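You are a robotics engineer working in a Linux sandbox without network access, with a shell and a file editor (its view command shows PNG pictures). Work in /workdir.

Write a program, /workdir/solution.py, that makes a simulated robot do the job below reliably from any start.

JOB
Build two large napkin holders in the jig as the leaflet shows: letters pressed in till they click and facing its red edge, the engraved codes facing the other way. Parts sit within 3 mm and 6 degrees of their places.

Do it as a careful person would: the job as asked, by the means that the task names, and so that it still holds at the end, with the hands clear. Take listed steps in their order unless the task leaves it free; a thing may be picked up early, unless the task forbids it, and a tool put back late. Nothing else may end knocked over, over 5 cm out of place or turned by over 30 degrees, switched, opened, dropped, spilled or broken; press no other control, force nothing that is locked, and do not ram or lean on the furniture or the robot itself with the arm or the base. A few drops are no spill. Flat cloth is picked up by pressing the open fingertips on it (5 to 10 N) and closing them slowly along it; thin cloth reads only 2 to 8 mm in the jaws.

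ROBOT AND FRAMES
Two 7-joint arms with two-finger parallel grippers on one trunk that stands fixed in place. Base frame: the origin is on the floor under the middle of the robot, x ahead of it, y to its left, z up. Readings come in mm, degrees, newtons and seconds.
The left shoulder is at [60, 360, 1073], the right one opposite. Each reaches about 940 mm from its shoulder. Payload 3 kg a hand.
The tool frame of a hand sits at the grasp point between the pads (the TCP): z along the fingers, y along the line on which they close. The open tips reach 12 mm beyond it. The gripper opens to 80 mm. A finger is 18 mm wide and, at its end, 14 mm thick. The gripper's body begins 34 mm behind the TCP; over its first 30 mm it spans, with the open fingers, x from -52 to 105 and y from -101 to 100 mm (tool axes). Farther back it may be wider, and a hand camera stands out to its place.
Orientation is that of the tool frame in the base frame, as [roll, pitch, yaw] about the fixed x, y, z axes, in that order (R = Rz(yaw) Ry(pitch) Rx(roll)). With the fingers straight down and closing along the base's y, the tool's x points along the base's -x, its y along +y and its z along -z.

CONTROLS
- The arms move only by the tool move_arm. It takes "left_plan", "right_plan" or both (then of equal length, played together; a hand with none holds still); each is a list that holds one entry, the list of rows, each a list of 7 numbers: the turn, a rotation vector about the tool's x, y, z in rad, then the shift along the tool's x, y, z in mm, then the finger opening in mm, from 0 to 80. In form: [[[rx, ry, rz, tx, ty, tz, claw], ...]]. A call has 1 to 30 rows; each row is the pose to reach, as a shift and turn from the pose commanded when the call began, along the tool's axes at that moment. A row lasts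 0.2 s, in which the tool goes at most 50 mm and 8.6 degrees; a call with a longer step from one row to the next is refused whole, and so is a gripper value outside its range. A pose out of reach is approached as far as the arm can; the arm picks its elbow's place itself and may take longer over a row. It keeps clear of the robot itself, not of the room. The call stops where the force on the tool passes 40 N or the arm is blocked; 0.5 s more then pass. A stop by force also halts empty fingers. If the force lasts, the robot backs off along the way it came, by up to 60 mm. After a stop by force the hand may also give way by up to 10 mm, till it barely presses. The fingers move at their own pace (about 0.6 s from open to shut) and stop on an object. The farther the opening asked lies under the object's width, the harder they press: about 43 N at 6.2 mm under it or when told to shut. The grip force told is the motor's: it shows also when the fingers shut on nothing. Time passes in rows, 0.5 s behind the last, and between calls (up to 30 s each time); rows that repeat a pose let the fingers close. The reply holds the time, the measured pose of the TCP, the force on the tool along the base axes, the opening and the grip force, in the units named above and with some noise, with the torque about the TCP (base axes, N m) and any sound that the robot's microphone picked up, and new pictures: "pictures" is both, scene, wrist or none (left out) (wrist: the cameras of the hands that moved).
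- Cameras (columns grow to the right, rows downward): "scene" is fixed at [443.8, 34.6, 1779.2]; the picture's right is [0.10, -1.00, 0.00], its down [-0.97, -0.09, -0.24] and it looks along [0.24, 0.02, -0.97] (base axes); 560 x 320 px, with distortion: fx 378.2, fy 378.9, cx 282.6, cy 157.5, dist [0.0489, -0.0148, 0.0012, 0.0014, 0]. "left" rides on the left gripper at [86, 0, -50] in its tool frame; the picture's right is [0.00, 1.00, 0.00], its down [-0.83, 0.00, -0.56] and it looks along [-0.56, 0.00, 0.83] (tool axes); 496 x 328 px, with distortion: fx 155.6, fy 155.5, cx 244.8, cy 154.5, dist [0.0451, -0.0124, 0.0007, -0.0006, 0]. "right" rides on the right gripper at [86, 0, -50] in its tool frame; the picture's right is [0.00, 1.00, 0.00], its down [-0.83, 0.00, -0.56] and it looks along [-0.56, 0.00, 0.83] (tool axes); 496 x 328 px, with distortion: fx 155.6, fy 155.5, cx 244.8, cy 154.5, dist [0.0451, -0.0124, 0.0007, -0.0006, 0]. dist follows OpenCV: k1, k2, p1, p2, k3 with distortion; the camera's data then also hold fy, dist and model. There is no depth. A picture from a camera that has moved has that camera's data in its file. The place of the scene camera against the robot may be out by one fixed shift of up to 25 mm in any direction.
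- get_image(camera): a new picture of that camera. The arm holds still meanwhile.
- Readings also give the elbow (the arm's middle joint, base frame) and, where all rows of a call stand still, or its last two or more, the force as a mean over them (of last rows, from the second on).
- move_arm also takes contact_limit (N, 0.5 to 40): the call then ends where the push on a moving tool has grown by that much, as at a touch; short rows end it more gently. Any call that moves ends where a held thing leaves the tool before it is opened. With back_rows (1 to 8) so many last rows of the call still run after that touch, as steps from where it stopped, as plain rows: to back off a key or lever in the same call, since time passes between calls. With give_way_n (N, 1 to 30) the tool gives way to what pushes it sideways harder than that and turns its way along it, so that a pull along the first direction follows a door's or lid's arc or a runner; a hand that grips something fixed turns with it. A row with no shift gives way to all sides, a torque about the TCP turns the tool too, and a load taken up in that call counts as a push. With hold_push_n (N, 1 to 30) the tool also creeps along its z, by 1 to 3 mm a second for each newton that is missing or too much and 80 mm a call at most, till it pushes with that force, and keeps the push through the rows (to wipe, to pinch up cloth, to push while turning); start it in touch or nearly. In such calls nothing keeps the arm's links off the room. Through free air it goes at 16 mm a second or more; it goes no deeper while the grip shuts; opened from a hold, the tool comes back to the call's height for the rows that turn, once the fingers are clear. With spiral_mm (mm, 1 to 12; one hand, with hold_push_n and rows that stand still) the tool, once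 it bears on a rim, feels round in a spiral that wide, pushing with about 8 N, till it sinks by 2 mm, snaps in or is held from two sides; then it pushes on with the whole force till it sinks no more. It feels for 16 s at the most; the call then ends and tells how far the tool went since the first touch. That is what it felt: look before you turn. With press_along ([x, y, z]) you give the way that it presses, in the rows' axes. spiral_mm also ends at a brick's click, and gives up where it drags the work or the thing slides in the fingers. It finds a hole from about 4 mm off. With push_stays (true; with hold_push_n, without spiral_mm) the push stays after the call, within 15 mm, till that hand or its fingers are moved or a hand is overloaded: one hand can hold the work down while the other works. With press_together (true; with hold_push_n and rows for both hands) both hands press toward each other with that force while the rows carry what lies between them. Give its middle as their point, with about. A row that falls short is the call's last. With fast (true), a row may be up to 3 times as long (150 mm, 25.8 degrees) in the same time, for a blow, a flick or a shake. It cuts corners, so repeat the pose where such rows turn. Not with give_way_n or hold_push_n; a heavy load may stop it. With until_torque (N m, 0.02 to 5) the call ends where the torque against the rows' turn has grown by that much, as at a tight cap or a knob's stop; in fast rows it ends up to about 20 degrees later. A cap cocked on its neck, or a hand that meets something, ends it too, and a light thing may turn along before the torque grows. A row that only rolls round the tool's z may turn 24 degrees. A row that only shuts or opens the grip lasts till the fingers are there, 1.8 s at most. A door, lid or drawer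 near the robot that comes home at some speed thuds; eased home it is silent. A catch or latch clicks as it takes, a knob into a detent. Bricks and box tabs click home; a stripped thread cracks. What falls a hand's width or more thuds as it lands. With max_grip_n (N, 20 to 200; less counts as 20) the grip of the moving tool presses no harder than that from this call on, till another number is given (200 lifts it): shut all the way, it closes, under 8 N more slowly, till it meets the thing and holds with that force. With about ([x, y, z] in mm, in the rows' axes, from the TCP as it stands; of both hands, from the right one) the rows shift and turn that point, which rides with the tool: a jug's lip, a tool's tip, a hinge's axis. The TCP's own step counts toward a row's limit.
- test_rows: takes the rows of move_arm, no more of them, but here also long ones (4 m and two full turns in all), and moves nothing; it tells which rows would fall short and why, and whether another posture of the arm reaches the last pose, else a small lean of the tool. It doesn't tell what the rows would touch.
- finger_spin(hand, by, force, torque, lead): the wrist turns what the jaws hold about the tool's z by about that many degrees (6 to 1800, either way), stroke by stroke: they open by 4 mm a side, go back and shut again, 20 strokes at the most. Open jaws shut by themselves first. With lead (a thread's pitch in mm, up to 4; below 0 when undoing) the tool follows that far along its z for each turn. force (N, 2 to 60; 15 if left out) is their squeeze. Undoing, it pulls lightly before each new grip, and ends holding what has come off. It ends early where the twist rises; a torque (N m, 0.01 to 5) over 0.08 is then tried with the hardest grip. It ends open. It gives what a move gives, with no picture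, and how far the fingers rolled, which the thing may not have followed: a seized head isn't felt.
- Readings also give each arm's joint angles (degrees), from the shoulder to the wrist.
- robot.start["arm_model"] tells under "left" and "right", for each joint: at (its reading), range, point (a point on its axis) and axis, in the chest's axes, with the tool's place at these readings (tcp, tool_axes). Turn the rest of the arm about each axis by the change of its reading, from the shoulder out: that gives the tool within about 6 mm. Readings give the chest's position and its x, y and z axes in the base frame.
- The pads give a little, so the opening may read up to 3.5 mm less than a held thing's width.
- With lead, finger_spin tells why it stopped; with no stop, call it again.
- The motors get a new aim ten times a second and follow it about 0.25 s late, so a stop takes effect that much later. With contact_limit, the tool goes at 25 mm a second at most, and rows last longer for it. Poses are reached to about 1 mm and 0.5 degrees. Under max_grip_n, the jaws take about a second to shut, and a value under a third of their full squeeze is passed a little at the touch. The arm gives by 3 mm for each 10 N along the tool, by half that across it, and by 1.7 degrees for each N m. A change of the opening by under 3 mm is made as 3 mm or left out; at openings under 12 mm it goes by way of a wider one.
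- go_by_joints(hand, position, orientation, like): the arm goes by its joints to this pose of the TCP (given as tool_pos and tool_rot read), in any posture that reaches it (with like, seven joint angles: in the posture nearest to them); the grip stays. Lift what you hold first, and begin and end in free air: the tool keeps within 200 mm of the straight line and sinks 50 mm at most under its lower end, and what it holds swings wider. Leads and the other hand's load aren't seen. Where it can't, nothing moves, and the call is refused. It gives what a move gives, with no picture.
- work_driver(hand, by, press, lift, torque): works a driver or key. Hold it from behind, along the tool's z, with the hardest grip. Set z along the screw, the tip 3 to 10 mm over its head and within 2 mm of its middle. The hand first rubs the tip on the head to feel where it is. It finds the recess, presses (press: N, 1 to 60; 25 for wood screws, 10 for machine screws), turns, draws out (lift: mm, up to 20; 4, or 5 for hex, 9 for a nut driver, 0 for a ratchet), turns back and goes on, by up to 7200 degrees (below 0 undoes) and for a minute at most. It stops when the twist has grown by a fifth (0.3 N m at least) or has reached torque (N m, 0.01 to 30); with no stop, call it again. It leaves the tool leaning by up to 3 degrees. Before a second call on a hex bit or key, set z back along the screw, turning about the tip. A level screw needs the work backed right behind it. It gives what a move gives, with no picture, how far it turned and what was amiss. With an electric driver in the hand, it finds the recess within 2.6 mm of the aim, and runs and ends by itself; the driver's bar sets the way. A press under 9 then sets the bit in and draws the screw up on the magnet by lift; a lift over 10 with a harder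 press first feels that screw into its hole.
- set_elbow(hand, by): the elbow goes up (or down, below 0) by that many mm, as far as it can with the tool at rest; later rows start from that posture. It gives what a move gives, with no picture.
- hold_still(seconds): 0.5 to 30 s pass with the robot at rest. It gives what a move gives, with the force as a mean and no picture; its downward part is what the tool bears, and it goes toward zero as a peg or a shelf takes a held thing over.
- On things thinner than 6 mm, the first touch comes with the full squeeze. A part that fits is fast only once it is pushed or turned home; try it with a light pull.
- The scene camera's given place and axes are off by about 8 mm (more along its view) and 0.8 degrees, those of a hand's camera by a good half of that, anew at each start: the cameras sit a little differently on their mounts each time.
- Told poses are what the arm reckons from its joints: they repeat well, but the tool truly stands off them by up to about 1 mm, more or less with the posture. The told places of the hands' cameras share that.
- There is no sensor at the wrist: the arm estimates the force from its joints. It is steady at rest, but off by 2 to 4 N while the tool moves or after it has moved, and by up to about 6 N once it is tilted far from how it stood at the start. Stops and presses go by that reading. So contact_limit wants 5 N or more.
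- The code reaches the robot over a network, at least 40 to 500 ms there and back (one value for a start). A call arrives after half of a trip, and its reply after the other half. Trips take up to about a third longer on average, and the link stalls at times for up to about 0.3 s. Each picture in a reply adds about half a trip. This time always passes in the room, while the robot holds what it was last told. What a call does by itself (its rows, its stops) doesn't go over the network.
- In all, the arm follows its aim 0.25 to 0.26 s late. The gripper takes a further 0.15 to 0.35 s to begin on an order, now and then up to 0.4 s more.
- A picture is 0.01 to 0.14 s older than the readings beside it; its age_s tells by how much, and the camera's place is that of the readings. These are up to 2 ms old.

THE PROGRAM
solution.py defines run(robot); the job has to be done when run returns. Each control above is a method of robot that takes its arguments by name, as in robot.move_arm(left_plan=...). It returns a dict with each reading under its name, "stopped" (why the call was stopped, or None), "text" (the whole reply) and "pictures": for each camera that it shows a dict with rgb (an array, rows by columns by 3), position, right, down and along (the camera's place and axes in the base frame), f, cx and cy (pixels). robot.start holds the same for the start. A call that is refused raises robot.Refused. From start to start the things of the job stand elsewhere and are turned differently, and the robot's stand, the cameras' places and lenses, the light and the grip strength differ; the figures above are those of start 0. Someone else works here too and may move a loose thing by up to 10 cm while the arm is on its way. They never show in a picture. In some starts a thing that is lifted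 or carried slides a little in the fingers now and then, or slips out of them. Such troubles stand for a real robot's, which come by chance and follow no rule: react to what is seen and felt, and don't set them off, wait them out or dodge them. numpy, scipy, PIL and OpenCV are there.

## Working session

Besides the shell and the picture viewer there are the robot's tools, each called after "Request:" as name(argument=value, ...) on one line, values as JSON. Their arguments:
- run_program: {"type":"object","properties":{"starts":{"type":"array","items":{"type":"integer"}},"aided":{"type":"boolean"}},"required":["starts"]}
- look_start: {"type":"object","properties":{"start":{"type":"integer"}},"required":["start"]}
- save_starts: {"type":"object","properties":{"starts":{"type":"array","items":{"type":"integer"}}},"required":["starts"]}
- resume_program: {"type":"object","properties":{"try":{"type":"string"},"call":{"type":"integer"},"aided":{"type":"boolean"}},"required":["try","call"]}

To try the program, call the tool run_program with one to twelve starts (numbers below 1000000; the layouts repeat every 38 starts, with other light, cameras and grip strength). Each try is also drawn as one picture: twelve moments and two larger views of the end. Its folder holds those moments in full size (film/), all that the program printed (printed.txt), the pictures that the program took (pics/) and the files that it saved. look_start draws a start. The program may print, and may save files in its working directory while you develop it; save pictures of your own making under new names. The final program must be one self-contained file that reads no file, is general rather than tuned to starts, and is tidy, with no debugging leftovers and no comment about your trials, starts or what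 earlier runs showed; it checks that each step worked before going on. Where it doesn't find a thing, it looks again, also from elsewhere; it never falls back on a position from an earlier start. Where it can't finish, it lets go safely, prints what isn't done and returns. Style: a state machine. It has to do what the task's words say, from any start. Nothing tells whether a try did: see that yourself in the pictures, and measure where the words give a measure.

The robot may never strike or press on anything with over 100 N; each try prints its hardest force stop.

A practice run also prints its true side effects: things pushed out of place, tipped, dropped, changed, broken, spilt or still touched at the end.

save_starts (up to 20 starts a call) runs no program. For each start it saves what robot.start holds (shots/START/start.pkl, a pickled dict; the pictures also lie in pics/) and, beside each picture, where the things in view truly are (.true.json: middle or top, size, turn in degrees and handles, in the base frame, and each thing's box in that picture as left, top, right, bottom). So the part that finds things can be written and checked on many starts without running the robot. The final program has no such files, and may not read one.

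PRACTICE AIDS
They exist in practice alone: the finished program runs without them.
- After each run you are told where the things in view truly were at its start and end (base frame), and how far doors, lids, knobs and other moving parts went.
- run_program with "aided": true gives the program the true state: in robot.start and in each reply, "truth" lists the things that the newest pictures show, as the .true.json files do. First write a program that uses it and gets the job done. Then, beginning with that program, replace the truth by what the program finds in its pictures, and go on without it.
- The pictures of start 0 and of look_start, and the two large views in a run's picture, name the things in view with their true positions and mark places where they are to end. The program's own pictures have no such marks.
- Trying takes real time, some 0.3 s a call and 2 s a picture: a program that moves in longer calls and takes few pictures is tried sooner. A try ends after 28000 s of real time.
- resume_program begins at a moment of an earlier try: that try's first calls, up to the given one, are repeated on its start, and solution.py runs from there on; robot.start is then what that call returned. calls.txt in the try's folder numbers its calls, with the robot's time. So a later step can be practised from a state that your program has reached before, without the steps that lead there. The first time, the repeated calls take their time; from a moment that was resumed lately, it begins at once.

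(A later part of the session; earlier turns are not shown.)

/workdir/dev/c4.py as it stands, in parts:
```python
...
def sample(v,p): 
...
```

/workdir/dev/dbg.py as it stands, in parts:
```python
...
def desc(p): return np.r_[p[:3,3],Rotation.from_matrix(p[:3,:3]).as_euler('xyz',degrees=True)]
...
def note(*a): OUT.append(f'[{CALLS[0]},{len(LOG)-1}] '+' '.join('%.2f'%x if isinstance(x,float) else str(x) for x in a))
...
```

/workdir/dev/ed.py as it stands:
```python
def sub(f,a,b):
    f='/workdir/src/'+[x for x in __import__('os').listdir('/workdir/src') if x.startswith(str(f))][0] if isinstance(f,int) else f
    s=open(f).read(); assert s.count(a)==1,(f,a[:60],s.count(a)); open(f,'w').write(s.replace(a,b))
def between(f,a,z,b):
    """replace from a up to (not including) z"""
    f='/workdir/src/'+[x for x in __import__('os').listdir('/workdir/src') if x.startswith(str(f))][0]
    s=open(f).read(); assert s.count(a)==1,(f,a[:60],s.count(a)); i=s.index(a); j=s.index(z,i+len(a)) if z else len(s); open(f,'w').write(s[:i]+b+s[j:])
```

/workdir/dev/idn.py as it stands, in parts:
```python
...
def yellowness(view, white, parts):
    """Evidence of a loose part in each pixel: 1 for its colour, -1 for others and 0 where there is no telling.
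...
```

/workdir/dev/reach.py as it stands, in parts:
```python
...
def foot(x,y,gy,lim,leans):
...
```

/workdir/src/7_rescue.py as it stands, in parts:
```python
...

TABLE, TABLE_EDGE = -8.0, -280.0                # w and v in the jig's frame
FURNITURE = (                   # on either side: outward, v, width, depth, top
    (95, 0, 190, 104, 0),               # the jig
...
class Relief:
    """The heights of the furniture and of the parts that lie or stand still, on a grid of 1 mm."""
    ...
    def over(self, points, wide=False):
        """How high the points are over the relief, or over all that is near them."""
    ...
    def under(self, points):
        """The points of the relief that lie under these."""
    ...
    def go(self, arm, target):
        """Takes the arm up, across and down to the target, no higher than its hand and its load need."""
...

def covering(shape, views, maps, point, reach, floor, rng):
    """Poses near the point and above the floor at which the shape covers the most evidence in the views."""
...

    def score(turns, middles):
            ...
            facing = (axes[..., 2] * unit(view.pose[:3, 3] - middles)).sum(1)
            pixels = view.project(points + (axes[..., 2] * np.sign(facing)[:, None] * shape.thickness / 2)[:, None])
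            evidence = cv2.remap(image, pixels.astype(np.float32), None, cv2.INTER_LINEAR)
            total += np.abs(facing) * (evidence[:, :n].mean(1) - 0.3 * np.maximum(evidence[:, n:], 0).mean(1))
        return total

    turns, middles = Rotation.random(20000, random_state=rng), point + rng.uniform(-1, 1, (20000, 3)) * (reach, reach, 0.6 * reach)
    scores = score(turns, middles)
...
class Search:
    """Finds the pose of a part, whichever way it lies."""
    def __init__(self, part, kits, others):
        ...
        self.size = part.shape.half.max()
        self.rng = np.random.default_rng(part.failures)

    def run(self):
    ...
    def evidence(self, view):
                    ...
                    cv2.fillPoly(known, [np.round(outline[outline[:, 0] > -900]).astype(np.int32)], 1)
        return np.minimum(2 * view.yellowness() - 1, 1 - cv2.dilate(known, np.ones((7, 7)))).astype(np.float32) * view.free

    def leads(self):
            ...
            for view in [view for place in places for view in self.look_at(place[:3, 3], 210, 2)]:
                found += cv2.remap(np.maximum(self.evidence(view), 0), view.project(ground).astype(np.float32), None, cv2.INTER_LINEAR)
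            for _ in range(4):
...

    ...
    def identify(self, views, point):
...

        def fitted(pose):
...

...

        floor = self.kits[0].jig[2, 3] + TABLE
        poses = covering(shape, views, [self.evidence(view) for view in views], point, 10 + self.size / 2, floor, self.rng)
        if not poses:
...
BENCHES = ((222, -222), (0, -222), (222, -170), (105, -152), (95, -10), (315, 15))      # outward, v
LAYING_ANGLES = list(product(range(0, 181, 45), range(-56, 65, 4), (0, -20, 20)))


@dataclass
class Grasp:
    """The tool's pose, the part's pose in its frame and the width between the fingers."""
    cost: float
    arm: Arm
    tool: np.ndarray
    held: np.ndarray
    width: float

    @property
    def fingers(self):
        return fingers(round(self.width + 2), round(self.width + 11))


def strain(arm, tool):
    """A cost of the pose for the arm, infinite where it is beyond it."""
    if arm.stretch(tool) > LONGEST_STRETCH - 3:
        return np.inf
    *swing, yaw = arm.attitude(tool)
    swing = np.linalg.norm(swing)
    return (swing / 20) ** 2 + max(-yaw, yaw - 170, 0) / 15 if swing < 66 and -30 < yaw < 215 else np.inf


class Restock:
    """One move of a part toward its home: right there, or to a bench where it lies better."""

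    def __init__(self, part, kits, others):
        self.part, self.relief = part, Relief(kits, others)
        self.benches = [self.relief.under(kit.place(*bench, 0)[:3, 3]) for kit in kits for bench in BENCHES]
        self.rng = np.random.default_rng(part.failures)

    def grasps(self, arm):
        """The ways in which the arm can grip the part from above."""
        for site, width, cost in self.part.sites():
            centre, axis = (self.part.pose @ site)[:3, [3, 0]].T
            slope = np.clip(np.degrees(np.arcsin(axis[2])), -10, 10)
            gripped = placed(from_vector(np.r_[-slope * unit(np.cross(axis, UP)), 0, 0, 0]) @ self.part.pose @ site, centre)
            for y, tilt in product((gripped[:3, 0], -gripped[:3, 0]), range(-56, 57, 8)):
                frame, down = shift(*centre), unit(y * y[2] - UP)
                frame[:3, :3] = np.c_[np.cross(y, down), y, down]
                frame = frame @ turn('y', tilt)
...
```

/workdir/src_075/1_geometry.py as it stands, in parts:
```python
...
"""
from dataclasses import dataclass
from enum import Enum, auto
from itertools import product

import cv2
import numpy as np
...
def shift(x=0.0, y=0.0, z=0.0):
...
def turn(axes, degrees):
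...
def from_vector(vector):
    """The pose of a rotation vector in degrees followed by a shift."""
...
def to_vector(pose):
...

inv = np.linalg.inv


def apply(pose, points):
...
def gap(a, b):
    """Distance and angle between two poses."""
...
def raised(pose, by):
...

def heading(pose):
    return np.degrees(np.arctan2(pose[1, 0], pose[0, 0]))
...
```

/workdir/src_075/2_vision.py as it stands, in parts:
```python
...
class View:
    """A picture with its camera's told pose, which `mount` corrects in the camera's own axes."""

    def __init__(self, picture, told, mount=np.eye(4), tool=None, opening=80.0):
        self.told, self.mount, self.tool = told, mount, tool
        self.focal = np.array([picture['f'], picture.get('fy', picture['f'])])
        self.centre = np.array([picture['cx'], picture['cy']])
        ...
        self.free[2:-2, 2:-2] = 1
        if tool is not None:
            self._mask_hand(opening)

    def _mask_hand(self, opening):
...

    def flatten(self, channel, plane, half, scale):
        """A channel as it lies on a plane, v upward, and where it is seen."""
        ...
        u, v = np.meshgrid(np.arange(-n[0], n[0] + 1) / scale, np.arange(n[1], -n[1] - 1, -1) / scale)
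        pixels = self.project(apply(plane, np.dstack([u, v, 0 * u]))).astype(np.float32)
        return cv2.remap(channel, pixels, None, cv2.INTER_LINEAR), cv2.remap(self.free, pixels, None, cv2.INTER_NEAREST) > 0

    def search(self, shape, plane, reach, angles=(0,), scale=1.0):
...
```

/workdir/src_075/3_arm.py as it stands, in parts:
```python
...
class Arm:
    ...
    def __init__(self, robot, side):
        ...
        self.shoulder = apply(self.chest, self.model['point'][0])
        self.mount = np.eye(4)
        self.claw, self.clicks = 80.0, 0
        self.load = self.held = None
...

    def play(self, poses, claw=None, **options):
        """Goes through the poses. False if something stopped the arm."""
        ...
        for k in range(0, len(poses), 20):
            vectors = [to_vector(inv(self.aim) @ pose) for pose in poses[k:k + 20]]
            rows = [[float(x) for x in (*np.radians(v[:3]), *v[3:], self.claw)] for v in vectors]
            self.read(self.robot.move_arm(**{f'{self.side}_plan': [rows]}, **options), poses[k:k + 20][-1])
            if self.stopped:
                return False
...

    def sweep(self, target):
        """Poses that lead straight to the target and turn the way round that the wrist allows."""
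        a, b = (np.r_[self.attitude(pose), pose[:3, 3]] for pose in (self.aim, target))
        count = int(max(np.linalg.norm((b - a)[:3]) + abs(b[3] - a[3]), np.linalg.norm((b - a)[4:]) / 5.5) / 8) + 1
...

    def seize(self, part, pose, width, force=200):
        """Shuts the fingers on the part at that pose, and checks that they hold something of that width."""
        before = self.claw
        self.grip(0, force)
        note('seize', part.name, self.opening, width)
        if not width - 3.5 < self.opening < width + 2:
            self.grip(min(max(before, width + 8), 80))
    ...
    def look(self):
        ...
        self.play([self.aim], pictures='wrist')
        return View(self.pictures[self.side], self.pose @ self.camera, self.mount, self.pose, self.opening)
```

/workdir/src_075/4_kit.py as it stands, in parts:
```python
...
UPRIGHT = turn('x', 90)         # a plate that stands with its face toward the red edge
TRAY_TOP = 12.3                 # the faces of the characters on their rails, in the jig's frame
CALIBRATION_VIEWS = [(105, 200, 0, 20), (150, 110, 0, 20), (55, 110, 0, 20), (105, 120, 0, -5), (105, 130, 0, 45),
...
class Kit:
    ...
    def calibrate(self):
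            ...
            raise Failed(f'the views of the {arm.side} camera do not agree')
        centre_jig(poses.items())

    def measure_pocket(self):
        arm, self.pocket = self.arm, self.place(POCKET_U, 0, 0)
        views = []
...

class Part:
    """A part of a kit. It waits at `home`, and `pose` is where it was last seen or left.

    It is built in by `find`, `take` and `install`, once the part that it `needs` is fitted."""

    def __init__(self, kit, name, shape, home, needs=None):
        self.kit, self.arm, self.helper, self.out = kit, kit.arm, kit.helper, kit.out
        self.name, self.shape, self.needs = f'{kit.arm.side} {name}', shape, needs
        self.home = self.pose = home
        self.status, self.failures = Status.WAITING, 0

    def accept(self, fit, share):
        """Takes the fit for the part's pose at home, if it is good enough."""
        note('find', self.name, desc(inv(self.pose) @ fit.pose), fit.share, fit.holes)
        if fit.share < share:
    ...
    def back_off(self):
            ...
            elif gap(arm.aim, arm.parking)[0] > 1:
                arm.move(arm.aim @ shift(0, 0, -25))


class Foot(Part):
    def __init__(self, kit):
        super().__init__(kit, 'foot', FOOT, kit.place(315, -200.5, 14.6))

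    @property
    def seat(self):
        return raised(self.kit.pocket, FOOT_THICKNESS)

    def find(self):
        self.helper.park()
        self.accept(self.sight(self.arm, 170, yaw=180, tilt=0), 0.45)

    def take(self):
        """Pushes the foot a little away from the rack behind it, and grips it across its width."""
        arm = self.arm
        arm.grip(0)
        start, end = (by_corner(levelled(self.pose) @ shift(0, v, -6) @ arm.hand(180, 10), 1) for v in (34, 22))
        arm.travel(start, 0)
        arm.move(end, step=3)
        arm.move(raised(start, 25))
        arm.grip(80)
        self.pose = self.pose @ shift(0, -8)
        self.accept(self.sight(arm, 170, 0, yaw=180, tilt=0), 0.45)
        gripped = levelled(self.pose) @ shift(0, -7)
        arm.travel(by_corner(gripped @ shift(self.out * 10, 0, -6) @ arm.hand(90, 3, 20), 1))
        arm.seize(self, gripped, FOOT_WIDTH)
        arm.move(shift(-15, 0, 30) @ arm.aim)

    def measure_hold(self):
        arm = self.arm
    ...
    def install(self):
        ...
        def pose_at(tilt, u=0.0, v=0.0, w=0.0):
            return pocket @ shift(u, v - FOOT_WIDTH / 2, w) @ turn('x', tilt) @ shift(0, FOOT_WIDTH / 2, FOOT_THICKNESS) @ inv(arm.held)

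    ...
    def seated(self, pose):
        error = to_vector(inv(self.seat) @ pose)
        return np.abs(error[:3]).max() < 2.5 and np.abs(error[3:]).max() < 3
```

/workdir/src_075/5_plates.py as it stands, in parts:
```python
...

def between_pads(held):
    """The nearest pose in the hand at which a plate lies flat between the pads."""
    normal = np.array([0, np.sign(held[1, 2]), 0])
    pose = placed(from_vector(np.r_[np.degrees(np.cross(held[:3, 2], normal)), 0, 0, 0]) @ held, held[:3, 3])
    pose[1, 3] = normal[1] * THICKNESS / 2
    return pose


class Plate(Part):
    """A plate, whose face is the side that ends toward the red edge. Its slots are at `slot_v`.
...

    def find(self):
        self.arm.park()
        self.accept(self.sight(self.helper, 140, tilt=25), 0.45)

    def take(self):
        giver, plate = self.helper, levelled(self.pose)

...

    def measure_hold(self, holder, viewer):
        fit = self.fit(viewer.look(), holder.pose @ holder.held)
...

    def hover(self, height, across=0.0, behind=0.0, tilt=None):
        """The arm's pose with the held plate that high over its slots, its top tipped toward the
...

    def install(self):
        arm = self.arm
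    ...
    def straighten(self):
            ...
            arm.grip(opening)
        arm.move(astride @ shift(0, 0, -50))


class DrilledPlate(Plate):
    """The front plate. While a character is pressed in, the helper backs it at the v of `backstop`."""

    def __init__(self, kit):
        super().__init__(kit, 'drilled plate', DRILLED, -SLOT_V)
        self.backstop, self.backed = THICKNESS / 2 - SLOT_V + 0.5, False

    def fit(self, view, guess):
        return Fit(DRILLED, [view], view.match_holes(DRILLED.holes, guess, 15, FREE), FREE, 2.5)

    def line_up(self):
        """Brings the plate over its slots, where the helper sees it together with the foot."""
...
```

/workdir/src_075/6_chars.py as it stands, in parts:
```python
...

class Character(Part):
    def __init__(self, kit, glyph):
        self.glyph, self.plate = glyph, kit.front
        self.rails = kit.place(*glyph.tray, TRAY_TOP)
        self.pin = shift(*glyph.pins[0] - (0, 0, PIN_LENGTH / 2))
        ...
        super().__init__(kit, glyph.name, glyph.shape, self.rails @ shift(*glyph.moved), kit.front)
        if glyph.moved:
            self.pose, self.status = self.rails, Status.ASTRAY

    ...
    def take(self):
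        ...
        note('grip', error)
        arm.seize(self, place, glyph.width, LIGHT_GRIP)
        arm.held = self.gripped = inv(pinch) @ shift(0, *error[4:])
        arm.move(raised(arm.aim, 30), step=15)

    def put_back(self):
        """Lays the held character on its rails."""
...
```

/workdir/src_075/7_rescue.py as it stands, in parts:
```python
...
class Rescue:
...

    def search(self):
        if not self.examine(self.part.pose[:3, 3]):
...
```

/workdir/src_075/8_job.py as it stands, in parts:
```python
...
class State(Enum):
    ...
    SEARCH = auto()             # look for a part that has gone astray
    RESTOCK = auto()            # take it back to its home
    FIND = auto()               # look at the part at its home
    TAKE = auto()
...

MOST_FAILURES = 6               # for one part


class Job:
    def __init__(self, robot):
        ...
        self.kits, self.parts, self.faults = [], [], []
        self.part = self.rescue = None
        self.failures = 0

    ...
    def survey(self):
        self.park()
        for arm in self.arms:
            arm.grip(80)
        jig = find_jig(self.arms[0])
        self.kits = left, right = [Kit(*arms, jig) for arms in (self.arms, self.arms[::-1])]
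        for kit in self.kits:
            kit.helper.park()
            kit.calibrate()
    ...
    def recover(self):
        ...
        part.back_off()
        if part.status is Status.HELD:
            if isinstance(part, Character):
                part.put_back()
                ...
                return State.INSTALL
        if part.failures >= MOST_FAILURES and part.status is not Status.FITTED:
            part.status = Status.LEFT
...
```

```bash
cd /workdir; python3 - <<'E'
exec(open('/workdir/dev/ed.py').read())
sub(1,"from enum import Enum, auto\nfrom itertools import product\n","from enum import Enum, auto\nfrom functools import lru_cache\nfrom itertools import islice, product\n")
sub(1,"from dataclasses import dataclass\n","from collections import Counter\nfrom dataclasses import dataclass\n")
sub(1,"inv = np.linalg.inv\n","inv = np.linalg.inv\nUP = np.array([0.0, 0.0, 1.0])\n")
sub(1,"def heading(pose):",'''def aligned(pose, axis, direction):
    """The pose, turned the shortest way till that axis of it has the direction."""
    vector = unit(np.cross(pose[:3, axis], direction)) * angle_between(pose[:3, axis], direction)
    return placed(from_vector(np.r_[vector, 0, 0, 0]) @ pose, pose[:3, 3])


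def heading(pose):''')
sub(7,"@cache\n","@lru_cache\n")
# vision
sub(2,'''    """A picture with its camera's told pose, which `mount` corrects in the camera's own axes."""

    def __init__(self, picture, told, mount=np.eye(4), tool=None, opening=80.0):
        self.told, self.mount, self.tool = told, mount, tool
''','''    """A picture from a hand, with its camera's told pose, which `mount` corrects in the camera's own axes.
    `white` is the colour that the table has for this camera."""

    def __init__(self, picture, told, mount, white, tool, opening):
        self.told, self.mount, self.white, self.tool = told, mount, white, tool
''')
sub(2,'''        if tool is not None:
            self._mask_hand(opening)
''','''        self._mask_hand(opening)
''')
sub(2,'''    def flatten(self, channel''','''    def sample(self, image, points):
        """An image's values at rows of points in the base frame."""
        return cv2.remap(image, self.project(points).astype(np.float32), None, cv2.INTER_LINEAR)

    def hues(self):
        """For each pixel how far it is from the table's white toward red and toward yellow, and how bright it is."""
        red, green, blue = np.moveaxis(cv2.GaussianBlur(self.rgb, (0, 0), 0.6) / self.white + 0.01, 2, 0)
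        return np.log(red / green), np.log(green / blue), green

    def flatten(self, channel''')
sub(2,'''        pixels = self.project(apply(plane, np.dstack([u, v, 0 * u]))).astype(np.float32)
        return cv2.remap(channel, pixels, None, cv2.INTER_LINEAR), cv2.remap(self.free, pixels, None, cv2.INTER_NEAREST) > 0
''','''        points = apply(plane, np.dstack([u, v, 0 * u]))
        return self.sample(channel, points), self.sample(self.free, points) > 0
''')
# arm
sub(3,"        self.mount = np.eye(4)\n","        self.mount, self.white = np.eye(4), np.ones(3, np.float32)\n")
sub(3,"self.pose @ self.camera, self.mount, self.pose, self.opening)","self.pose @ self.camera, self.mount, self.white, self.pose, self.opening)")
sub(3,'''    def play(self, poses, claw=None, **options):''','''    def plan(self, poses):
        vectors = [to_vector(inv(self.aim) @ pose) for pose in poses]
        return {f'{self.side}_plan': [[[float(x) for x in (*np.radians(v[:3]), *v[3:], self.claw)] for v in vectors]]}

    def reaches(self, *targets):
        """Whether the joints allow a sweep through these poses."""
        poses = [pose for a, b in zip((self.aim,) + targets, targets) for pose in self.sweep(b, a)[::-4][::-1]]
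        return 'every row is in reach' in self.robot.test_rows(**self.plan(poses))['text']

    def play(self, poses, claw=None, **options):''')
sub(3,'''            vectors = [to_vector(inv(self.aim) @ pose) for pose in poses[k:k + 20]]
            rows = [[float(x) for x in (*np.radians(v[:3]), *v[3:], self.claw)] for v in vectors]
            self.read(self.robot.move_arm(**{f'{self.side}_plan': [rows]}, **options), poses[k:k + 20][-1])
''','''            self.read(self.robot.move_arm(**self.plan(poses[k:k + 20]), **options), poses[k:k + 20][-1])
''')
sub(3,"    def sweep(self, target):","    def sweep(self, target, start=None):")
sub(3,"for pose in (self.aim, target))","for pose in (self.aim if start is None else start, target))")
sub(3,"def seize(self, part, pose, width, force=200):","def seize(self, part, pose, width, slack=0.0):")
sub(3,"        self.grip(0, force)\n","        self.grip(0, part.grip_force)\n")
sub(3,"if not width - 3.5 < self.opening < width + 2:","if not width - 3.5 - slack < self.opening < width + 2 + slack:")
# kit
sub(4,"TRAY_TOP = 12.3 ","TABLE, TABLE_EDGE = -8.0, -280.0                # its w and v in the jig's frame\nTRAY_TOP = 12.3 ")
sub(7,"TABLE, TABLE_EDGE = -8.0, -280.0                # w and v in the jig's frame\n","")
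sub(4,"        centre_jig(poses.items())\n",'''        centre_jig(poses.items())
        bare = apply(self.jig, [[(self.out * 210, v, TABLE) for v in range(-250, -60, 5)]])
        arm.white = np.median(np.vstack([view.sample(view.rgb, bare)[view.sees(view.project(bare))] for _, view, _ in sightings]), 0)
''')
between(4,"class Part:","    def accept(",'''class Part:
    """A part of a kit. It waits at `home`, and `pose` is where it was last seen or left.

    It is built in by `find`, `take` and `install`, once the part that it `needs` is fitted."""
    grip_force = 200

    def __init__(self, kit, name, shape, home, needs=None):
        self.kit, self.arm, self.helper, self.out = kit, kit.arm, kit.helper, kit.out
        self.name, self.shape, self.needs = f'{kit.arm.side} {name}', shape, needs
        self.body = np.vstack([shape.points, shape.points - (0, 0, shape.thickness)])
        self.home = self.pose = home
        self.status, self.failures, self.moves = Status.WAITING, 0, 0

''')
sub(4,'''                arm.move(arm.aim @ shift(0, 0, -25))

''','''                arm.move(arm.aim @ shift(0, 0, -25))

    # ------------------------------------------------------------ once it has gone astray

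    def recheck(self):
        """Looks for the part in those of its places that a search cannot make out."""

    def signs(self, pose, views):
        """How much the views speak for the part's back being where the pose has it."""
        return 0.0

    def classify(self):
        """Notes whether the part, as it was found, needs no moving."""
        if (np.abs(to_vector(inv(self.home) @ self.pose)) < (4, 4, 8, 5, 5, 2.5)).all():
            self.status = Status.WAITING

    def site(self, u, v, angle=None):
        """The frame of a grip, which closes along its x: at that angle to u, or else on the faces."""
        return shift(u, v, -self.shape.thickness / 2) @ (turn('y', 90) if angle is None else turn('z', angle))

    def entries(self):
        """Poses in which the arm may bring the part to its seat, with a cost for each."""
        return []

    def remaining(self, poses):
        """A cost of what is left to do once the part is let go in these orientations."""
        slant = np.degrees(np.arccos(np.clip(poses[:, 2, 2], -1, 1)))
        falls_back = slant < 82 - np.degrees(np.arctan(self.shape.thickness / 2 / self.shape.half.min()))
        askew = 3 - (poses[:, :3, :3] * self.home[:3, :3]).sum((1, 2))
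        return np.select([falls_back, slant > 160], [15 + (slant / 25) ** 2 + askew, 70.0], np.inf)

''')
sub(4,'''    def find(self):
        self.helper.park()
        self.accept(self.sight(self.arm, 170''','''    def tipped(self, tilt):
        """The foot in its pocket, with its far edge raised."""
        return self.kit.pocket @ shift(0, -FOOT_WIDTH / 2) @ turn('x', tilt) @ shift(0, FOOT_WIDTH / 2, FOOT_THICKNESS)

    def find(self):
        self.helper.park()
        self.accept(self.sight(self.arm, 170''')
sub(4,"return pocket @ shift(u, v - FOOT_WIDTH / 2, w) @ turn('x', tilt) @ shift(0, FOOT_WIDTH / 2, FOOT_THICKNESS) @ inv(arm.held)","return pocket @ shift(u, v, w) @ inv(pocket) @ self.tipped(tilt) @ inv(arm.held)")
sub(4,'''        return np.abs(error[:3]).max() < 2.5 and np.abs(error[3:]).max() < 3
''','''        return np.abs(error[:3]).max() < 2.5 and np.abs(error[3:]).max() < 3

    def classify(self):
        super().classify()
        if self.seated(self.pose):
            self.status = Status.FITTED

    def sites(self):
        """Where the part can be gripped: the grip's frame, the width there and a cost."""
        return ([(self.site(u, 0, 90), FOOT_WIDTH, abs(u) / 10) for u in (0, -20, 20, -45, 45)]
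                + [(self.site(0, v), FOOT_THICKNESS, 5) for v in (-20, 20)])

    def entries(self):
        return [(self.tipped(tilt), tilt / 4) for tilt in (1, 8, 15, 22)]
''')
# plates
between(5,"def between_pads(held):","class Plate(Part):",'''def between_pads(held):
    """The nearest pose in the hand at which a plate lies flat between the pads."""
    side = np.sign(held[1, 2])
    pose = aligned(held, 2, np.array([0, side, 0]))
    pose[1, 3] = side * THICKNESS / 2
    return pose


''')
between(5,"    def hover(self, height","    def install(self):",'''    def tipped(self, tilt):
        """The plate in its slots, with its top tipped toward the robot."""
        tabs = shift(0, TAB_END, -THICKNESS / 2)
        return self.seat @ tabs @ turn('x', tilt) @ inv(tabs)

    def hover(self, height, across=0.0, behind=0.0, tilt=None):
        """The arm's pose with the held plate that high over its slots, tipped as far as the arm's reach asks for."""
        def pose_at(t):
            return self.seat @ shift(across, height, -behind) @ inv(self.seat) @ self.tipped(t) @ inv(self.arm.held)

        return pose_at(self.arm.least_tilt(pose_at, 0, LONGEST_STRETCH - 3) if tilt is None else tilt)

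''')
sub(5,'''        arm.move(astride @ shift(0, 0, -50))

''','''        arm.move(astride @ shift(0, 0, -50))

    def recheck(self):
        if gap(self.pose, self.seat)[0] < 160 and self.stands(self.kit.overhead()):
            self.status = Status.FITTED

    def sites(self):
        return ([(self.site(u, TAB_END + 3, 0), TAB_WIDTH, 0) for u in (-SLOT_U, SLOT_U)]
                + [(self.site(u, v), THICKNESS, 2) for u, v in ((-48, 46), (0, 46), (48, 46), (-65, 5), (65, 5), (0, -38))])

    def entries(self):
        return [(self.tipped(tilt), tilt / 2) for tilt in (0, 4, 8)]

''')
between(5,'''    def find(self):
        arm, views = self.arm, []''','''    def take(self):
        """Lifts the plate out''','''    def fit_in_rack(self):
        arm, views = self.arm, []
        for outward, tilt in ((25, 35), (-25, 25)):
            place = self.home @ ENGRAVED.flip @ inv(UPRIGHT) @ shift(self.out * outward, 0, 10)
            arm.travel(arm.over(place, 180, 0, tilt), 0 if views else TRAVEL_HEIGHT)
            views.append(arm.look())
        return Fit(SHADED, views, self.home, FREE, 10)

    def find(self):
        self.helper.park()
        self.arm.park()
        self.kit.foot.measure_seat()
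        if self.home is self.block:
            return super().find()
        self.accept(self.fit_in_rack(), 0.4)

''')
open('/workdir/src/5_plates.py','a').write('''
    def recheck(self):
        """Unless the plate has dropped back into its rack, the block becomes its home."""
        super().recheck()
        if self.status is Status.ASTRAY and self.home is not self.block:
            fit = self.fit_in_rack()
            note('rack', desc(inv(self.home) @ fit.pose), fit.share)
            if fit.share > 0.45 and gap(self.home, fit.pose)[0] < 15:
                self.pose, self.status = fit.pose, Status.WAITING
            else:
                self.home = self.block

    def signs(self, pose, views):
        """The code shows as a rough patch."""
        patch = apply(pose, [[(u, v, -THICKNESS) for u in range(-24, 25, 3)] for v in range(-30, 16, 3)])
        lights = [view.sample(view.light, patch) for view in views if view.facing(self.shape, pose) < -0.3]
        return sum(np.median(np.abs(np.diff(light))) / (light.mean() + 0.01) - 0.04 for light in lights)
''')
# characters
sub(6,"class Character(Part):\n","class Character(Part):\n    grip_force = LIGHT_GRIP\n\n")
sub(6,"        if glyph.moved:\n","        self.body = np.vstack([self.body, glyph.pins - (0, 0, PIN_LENGTH)])\n        if glyph.moved:\n")
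sub(6,"glyph.width, LIGHT_GRIP)\n","glyph.width)\n")
between(6,"    def put_back(self):","    def measure_hold(","")
open('/workdir/src/6_chars.py','a').write('''
    def signs(self, pose, views):
        """The pins are redder than the places that mirror them."""
        pins = np.array([pin + (u, v, -w) for pin in self.glyph.pins for u, v in oval(0, 0, 0.6, 0.6)[::3] for w in (1.5, 2.5, 3.5)])
        total = 0.0
        for view in views:
            if self.shape is DIGIT_8 and view.facing(self.shape, pose) < 0.25:
                red, _, light = view.hues()
                here, mirror = view.sample(np.clip(red, 0, 0.3) * np.clip(light / 0.15 - 1, 0, 1), apply(pose, [pins, pins * (-1, 1, 1)]))
                total += (here.mean() - mirror.mean() - 0.025) / 4
        return total

    def sites(self):
        found = [(self.site(0, 0), THICKNESS, 8)]
        for angle in range(0, 180, 15):
            turned = apply(turn('z', -angle), self.shape.points)
            across = turned[np.abs(turned[:, 1]) < 9, 0]
            u, v, _ = apply(turn('z', angle), ((across.max() + across.min()) / 2, 0, 0))
            cost = 0 if angle == 90 else {LETTER_N: 0, LETTER_K: 12}.get(self.shape, 3) if angle == 0 else 12
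            found.append((self.site(u, v, angle), np.ptp(across), cost))
        return found

    def remaining(self, poses):
        """A character can also be stood on its side."""
        slant, askew = np.degrees(np.arcsin(np.clip(np.abs(poses[:, 2, [2, 1]]), 0, 1))).T
        return np.where((slant < 9) & (askew < 13), 38 + slant / 2 + askew / 3, super().remaining(poses))
''')
# rescue
sub(7,'''        return np.minimum(2 * view.yellowness() - 1, 1 - cv2.dilate(known, np.ones((7, 7)))).astype(np.float32) * view.free
''','''        red, yellow, light = view.hues()
        wood = np.clip(np.min([(yellow - 0.1) / 0.2, (yellow - 1.55 * red) / 0.12, light / 0.12 - 1, (red + 0.05) / 0.06], 0), 0, 1)
        return np.minimum(2 * wood - 1, 1 - cv2.dilate(known, np.ones((7, 7)))) * view.free
''')
sub(7,"found += cv2.remap(np.maximum(self.evidence(view), 0), view.project(ground).astype(np.float32), None, cv2.INTER_LINEAR)","found += view.sample(np.maximum(self.evidence(view), 0), ground)")
sub(7,'''            pixels = view.project(points + (axes[..., 2] * np.sign(facing)[:, None] * shape.thickness / 2)[:, None])
            evidence = cv2.remap(image, pixels.astype(np.float32), None, cv2.INTER_LINEAR)
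''','''            evidence = view.sample(image, points + (axes[..., 2] * np.sign(facing)[:, None] * shape.thickness / 2)[:, None])
''')
sub(7,"def covering(shape, views, maps, point, reach, floor, rng):","RANDOM = np.random.default_rng(0)\n\n\ndef covering(shape, views, maps, point, reach, floor):")
s=open('/workdir/src/7_rescue.py').read()
s=s.replace("        self.rng = np.random.default_rng(part.failures)\n","").replace(", floor, self.rng)",", floor)").replace("random_state=rng","random_state=RANDOM").replace(" rng."," RANDOM.").replace("(rng.","(RANDOM.")
s=s[:s.index("@dataclass\nclass Grasp")]+'''@dataclass
class Grasp:
    """The tool's pose, the part's pose in its frame and the width between the fingers."""
    cost: float
    arm: Arm
    tool: np.ndarray
    held: np.ndarray
    width: float

    @property
    def fingers(self):
        return fingers(round(self.width + 2), round(self.width + 11))


@dataclass
class Move:
    """A grasp and the pose to which it takes the part. At an `entry` the part stays in the hand."""
    cost: float
    grasp: Grasp
    target: np.ndarray
    entry: bool = False

    @property
    def tool(self):
        return self.target @ inv(self.grasp.held)


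def strain(arm, tool):
    """A cost of the pose for the arm, infinite where it is beyond it."""
    if arm.stretch(tool) > LONGEST_STRETCH - 3:
        return np.inf
    *swing, yaw = arm.attitude(tool)
    swing = np.linalg.norm(swing)
    return (swing / 20) ** 2 + max(-yaw, yaw - 170, 0) / 15 if swing < 66 and -30 < yaw < 215 else np.inf


class Restock:
    """Takes a part to its home or its seat, or else to a bench on which it then lies better."""

    def __init__(self, part, kits, others):
        self.part, self.relief = part, Relief(kits, others)
        self.benches = [self.relief.under(kit.place(*bench, 0)[:3, 3]) for kit in kits for bench in BENCHES]

    def run(self):
        """Makes the best move that the joints allow."""
        move = self.choose([grasp for arm in (self.part.arm, self.part.helper) for grasp in self.grasps(arm)])
        if not move:
            raise Failed('there is no room to grip it')
        grasp = move.grasp
        note('move', grasp.arm.side, grasp.width, grasp.cost, move.cost, grasp.arm.attitude(grasp.tool), grasp.arm.attitude(move.tool), desc(inv(self.part.kit.jig) @ move.target), move.entry)
        self.pick_up(grasp)
        if move.entry:
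            self.relief.go(grasp.arm, raised(move.tool, 25))
        else:
            self.lay_down(grasp.arm, move.target)

    def put_aside(self, arm):
        """Lays down the part that the arm holds: as well as can be, or else straight under the hand."""
        if arm.turned_up:
            arm.swing(raised(placed(AHEAD, arm.aim[:3, 3]), 60), up=False)
        move, pose = self.choose([Grasp(0, arm, arm.aim, arm.held, arm.opening)]), arm.aim @ arm.held
        self.lay_down(arm, move.target if move else raised(pose, -self.relief.over(apply(pose, self.part.body)).min()))

    # ------------------------------------------------------------ planning

    def grasps(self, arm):
        """The ways in which the arm can grip the part from above. The more has gone wrong, the more chance has a say."""
        part = self.part
        for site, width, cost in part.sites():
            centre, axis = (part.pose @ site)[:3, [3, 0]].T
            slope = np.clip(np.degrees(np.arcsin(axis[2])), -10, 10)
            gripped = placed(from_vector(np.r_[-slope * unit(np.cross(axis, UP)), 0, 0, 0]) @ part.pose @ site, centre)
            for y, tilt in product((gripped[:3, 0], -gripped[:3, 0]), range(-56, 57, 8)):
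                frame, down = shift(*centre), unit(y * y[2] - UP)
                frame[:3, :3] = np.c_[np.cross(y, down), y, down]
                frame = frame @ turn('y', tilt)
                effort = cost + abs(slope) / 4 + strain(arm, frame @ shift(0, 0, -12)) + RANDOM.normal(0, max(part.failures + part.moves / 2 - 2, 0))
                for aside in (0, -3, 3, -6, 6) if np.isfinite(effort) else ():
                    grasp = Grasp(effort + abs(aside) / 3, arm, frame @ shift(aside, 0, -9), gripped @ inv(site), width)
                    if self.fits(grasp, gripped):
                        yield grasp

    def fits(self, grasp, site):
        """Raises the grasp out of what the part lies on, and rates it. True if the pads then hold the part."""
        grasp.tool = raised(grasp.tool, max(-0.4 - self.relief.over(apply(grasp.tool, grasp.fingers)).min(), 0))
        grasp.held = inv(grasp.tool) @ grasp.held
        x, _, z = apply(inv(grasp.tool) @ site, list(product((0,), (-2.2, 0, 2.2), np.linspace(-2.2, 2.2, 5)))).T
        covered = ((np.abs(x) < 9) & (z < 11.6)).mean()
        x, y, z = apply(grasp.held, self.part.body).T
        under_fingers = (np.abs(x) < 10) & (z < 13) & (np.abs(np.abs(y) - grasp.width / 2 - 12) < 9)
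        if covered < 0.35 or (under_fingers | (np.abs(x) < 30) & (z < -30)).any():
            return False
        room = self.relief.room(grasp.arm, grasp.tool)
        grasp.cost += 12 * (1 - covered) + max(15 - room, 0) / 3
        return room > 3 and np.isfinite(strain(grasp.arm, grasp.tool))

    def placing(self, grasp, target, cost, entry=False):
        """The move to the target, if there is room for it, as a list."""
        move = Move(grasp.cost + cost, grasp, target, entry)
        move.cost += strain(grasp.arm, move.tool)
        if not np.isfinite(move.cost):
            return []
        drop = max(-self.relief.over(apply(move.tool, grasp.fingers)).min(), 0)
        move.target = raised(target, drop)
        room = self.relief.room(grasp.arm, move.tool)
        move.cost += 3 * drop + max(15 - room, 0) / 3
        return [move] if drop < 2.5 and room > 3 else []

    def benching(self, grasp, orientation, cost):
        """The moves that let the part go in that orientation, where it is free to fall flat on a bench."""
        part, moves = self.part, []
        flat = aligned(orientation, 2, UP if orientation[2, 2] > -0.5 else -UP)
        pivot = part.body[apply(orientation, part.body)[:, 2].argmin()]
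        for bench in self.benches:
            lying = placed(flat, bench)
            heights = self.relief.under(apply(lying, part.body))[:, 2] - bench[2]
            if heights.max() < part.shape.half.max() / 8 and heights.min() > -100:
                target = shift(*apply(lying, pivot) - apply(orientation, pivot)) @ orientation
                target = raised(target, -self.relief.over(apply(target, part.body)).min())
                moves += self.placing(grasp, target, cost + np.linalg.norm(bench - part.pose[:3, 3]) / 60)
        return moves

    def choose(self, grasps):
        """The cheapest move with one of these grasps that the joints allow, or None."""
        part, moves, tried = self.part, [], Counter()
        hands = {arm: np.array([AHEAD @ arm.hand(*angles) for angles in LAYING_ANGLES]) for arm in (part.arm, part.helper)}
        for grasp in grasps:
            moves += self.placing(grasp, part.home, 2 * (grasp.arm is part.helper))
            for target, cost in part.entries() if grasp.arm is part.arm and not part.arm.load else ():
                moves += self.placing(grasp, target, cost, True)
        left = np.reshape([part.remaining(hands[grasp.arm] @ grasp.held) for grasp in grasps], (-1, len(LAYING_ANGLES)))
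        least = left + np.reshape([grasp.cost for grasp in grasps], (-1, 1)) + (LAYING_ANGLES[:, 1:] ** 2).sum(1) / 20 ** 2
        for g, k in zip(*np.unravel_index(np.argsort(least, None), least.shape)):
            if np.isinf(least[g, k]) or len(moves) > 40 and sum(move.cost < least[g, k] + 4 for move in moves) > 40:
                break
            grasp = grasps[g]
            tried[grasp.arm, k] += 1
            if tried[grasp.arm, k] < 6:
                moves += self.benching(grasp, hands[grasp.arm][k] @ grasp.held, left[g, k])
        moves.sort(key=lambda move: move.cost)
        moves = moves[:10] + moves[10::len(moves) // 20 + 1]
        return next((move for move in moves if move.grasp.arm.reaches(move.grasp.tool, move.tool)), None)

    # ------------------------------------------------------------ doing

    def pick_up(self, grasp):
        arm, part, above = grasp.arm, self.part, raised(grasp.tool, 3)
        (part.helper if arm is part.arm else part.arm).park()
        arm.grip(min(grasp.width + 11, 80))
        self.relief.go(arm, raised(above, 20))
        arm.move(above, step=8)
        arm.settle(above, 0.5)
        arm.lean(raised(arm.aim, -3))
        arm.seize(part, grasp.tool @ grasp.held, grasp.width, 0.25 * grasp.width)
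        arm.move(raised(arm.aim, 16), step=4)
        fit = Fit(part.shape, [arm.look()], arm.pose @ arm.held, (3, 3, 8, 3, 3, 1.5), 6)
        note('in hand', to_vector(inv(arm.pose @ arm.held) @ fit.pose), fit.share)
        if fit.share > 0.7:
            arm.held = inv(arm.pose) @ fit.pose

    def lay_down(self, arm, target):
        above = raised(target, 9) @ inv(arm.held)
        self.relief.go(arm, above)
        arm.settle(above, 0.4)
        arm.lean(raised(arm.aim, -9), 1)
        note('laid', (arm.pose - above)[2, 3] + 9, arm.force)
        arm.release(arm.opening + 12, Status.ASTRAY)
        arm.move(raised(arm.aim, 35), step=8)
'''
s=s.replace("LAYING_ANGLES = list(product(range(0, 181, 45), range(-56, 65, 4), (0, -20, 20)))","LAYING_ANGLES = np.array(list(product(range(0, 181, 45), range(-56, 65, 4), (0, -20, 20))))")
open('/workdir/src/7_rescue.py','w').write(s)
sub(1,"from itertools import islice, product","from itertools import product")
# job
sub(8,"    RESTOCK = auto()            # take it back to its home\n","    RESTOCK = auto()            # move it toward its home\n")
sub(8,"MOST_FAILURES = 6               # for one part\n","MOST_FAILURES, MOST_MOVES = 7, 14               # for one part\n")
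sub(8,"        self.part = self.rescue = None\n","        self.part = None\n")
between(8,"    def search(self):","    def find(self):",'''    def others(self):
        """The parts whose places are known."""
        return [part for part in self.parts if part.status in (Status.WAITING, Status.FITTED)]

    def search(self):
        part = self.part
        self.park()
        part.recheck()
        if part.status is Status.ASTRAY:
            Search(part, self.kits, self.others()).run()
            part.classify()
        if part.status is Status.ASTRAY and part.moves >= MOST_MOVES:
            part.status = Status.LEFT
        return State.RESTOCK if part.status is Status.ASTRAY else State.CHOOSE

    def restock(self):
        self.part.moves += 1
        Restock(self.part, self.kits, self.others()).run()
        return State.INSTALL if self.part.status is Status.HELD else State.SEARCH

''')
between(8,"        if part.status is Status.HELD:\n","        if part.failures >= MOST_FAILURES and",'''        for arm in self.arms:
            if arm.load and part.failures % 3 and part.failures < MOST_FAILURES and part.ready(arm):
                return State.INSTALL
            if arm.load:
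                Restock(part, self.kits, self.others()).put_aside(arm)
''')
E
grep -n "ready" src/*.py
```

```text
src/8_job.py:71:        ready = [part for part in self.parts if part.status is Status.WAITING and (not part.needs or part.needs.status is Status.FITTED)]
src/8_job.py:72:        self.part = next(iter(astray + ready), None)
src/8_job.py:73:        return State.SEARCH if astray else State.FIND if ready else State.INSPECT
src/8_job.py:111:            if arm.load and part.failures % 3 and part.failures < MOST_FAILURES and part.ready(arm):
```

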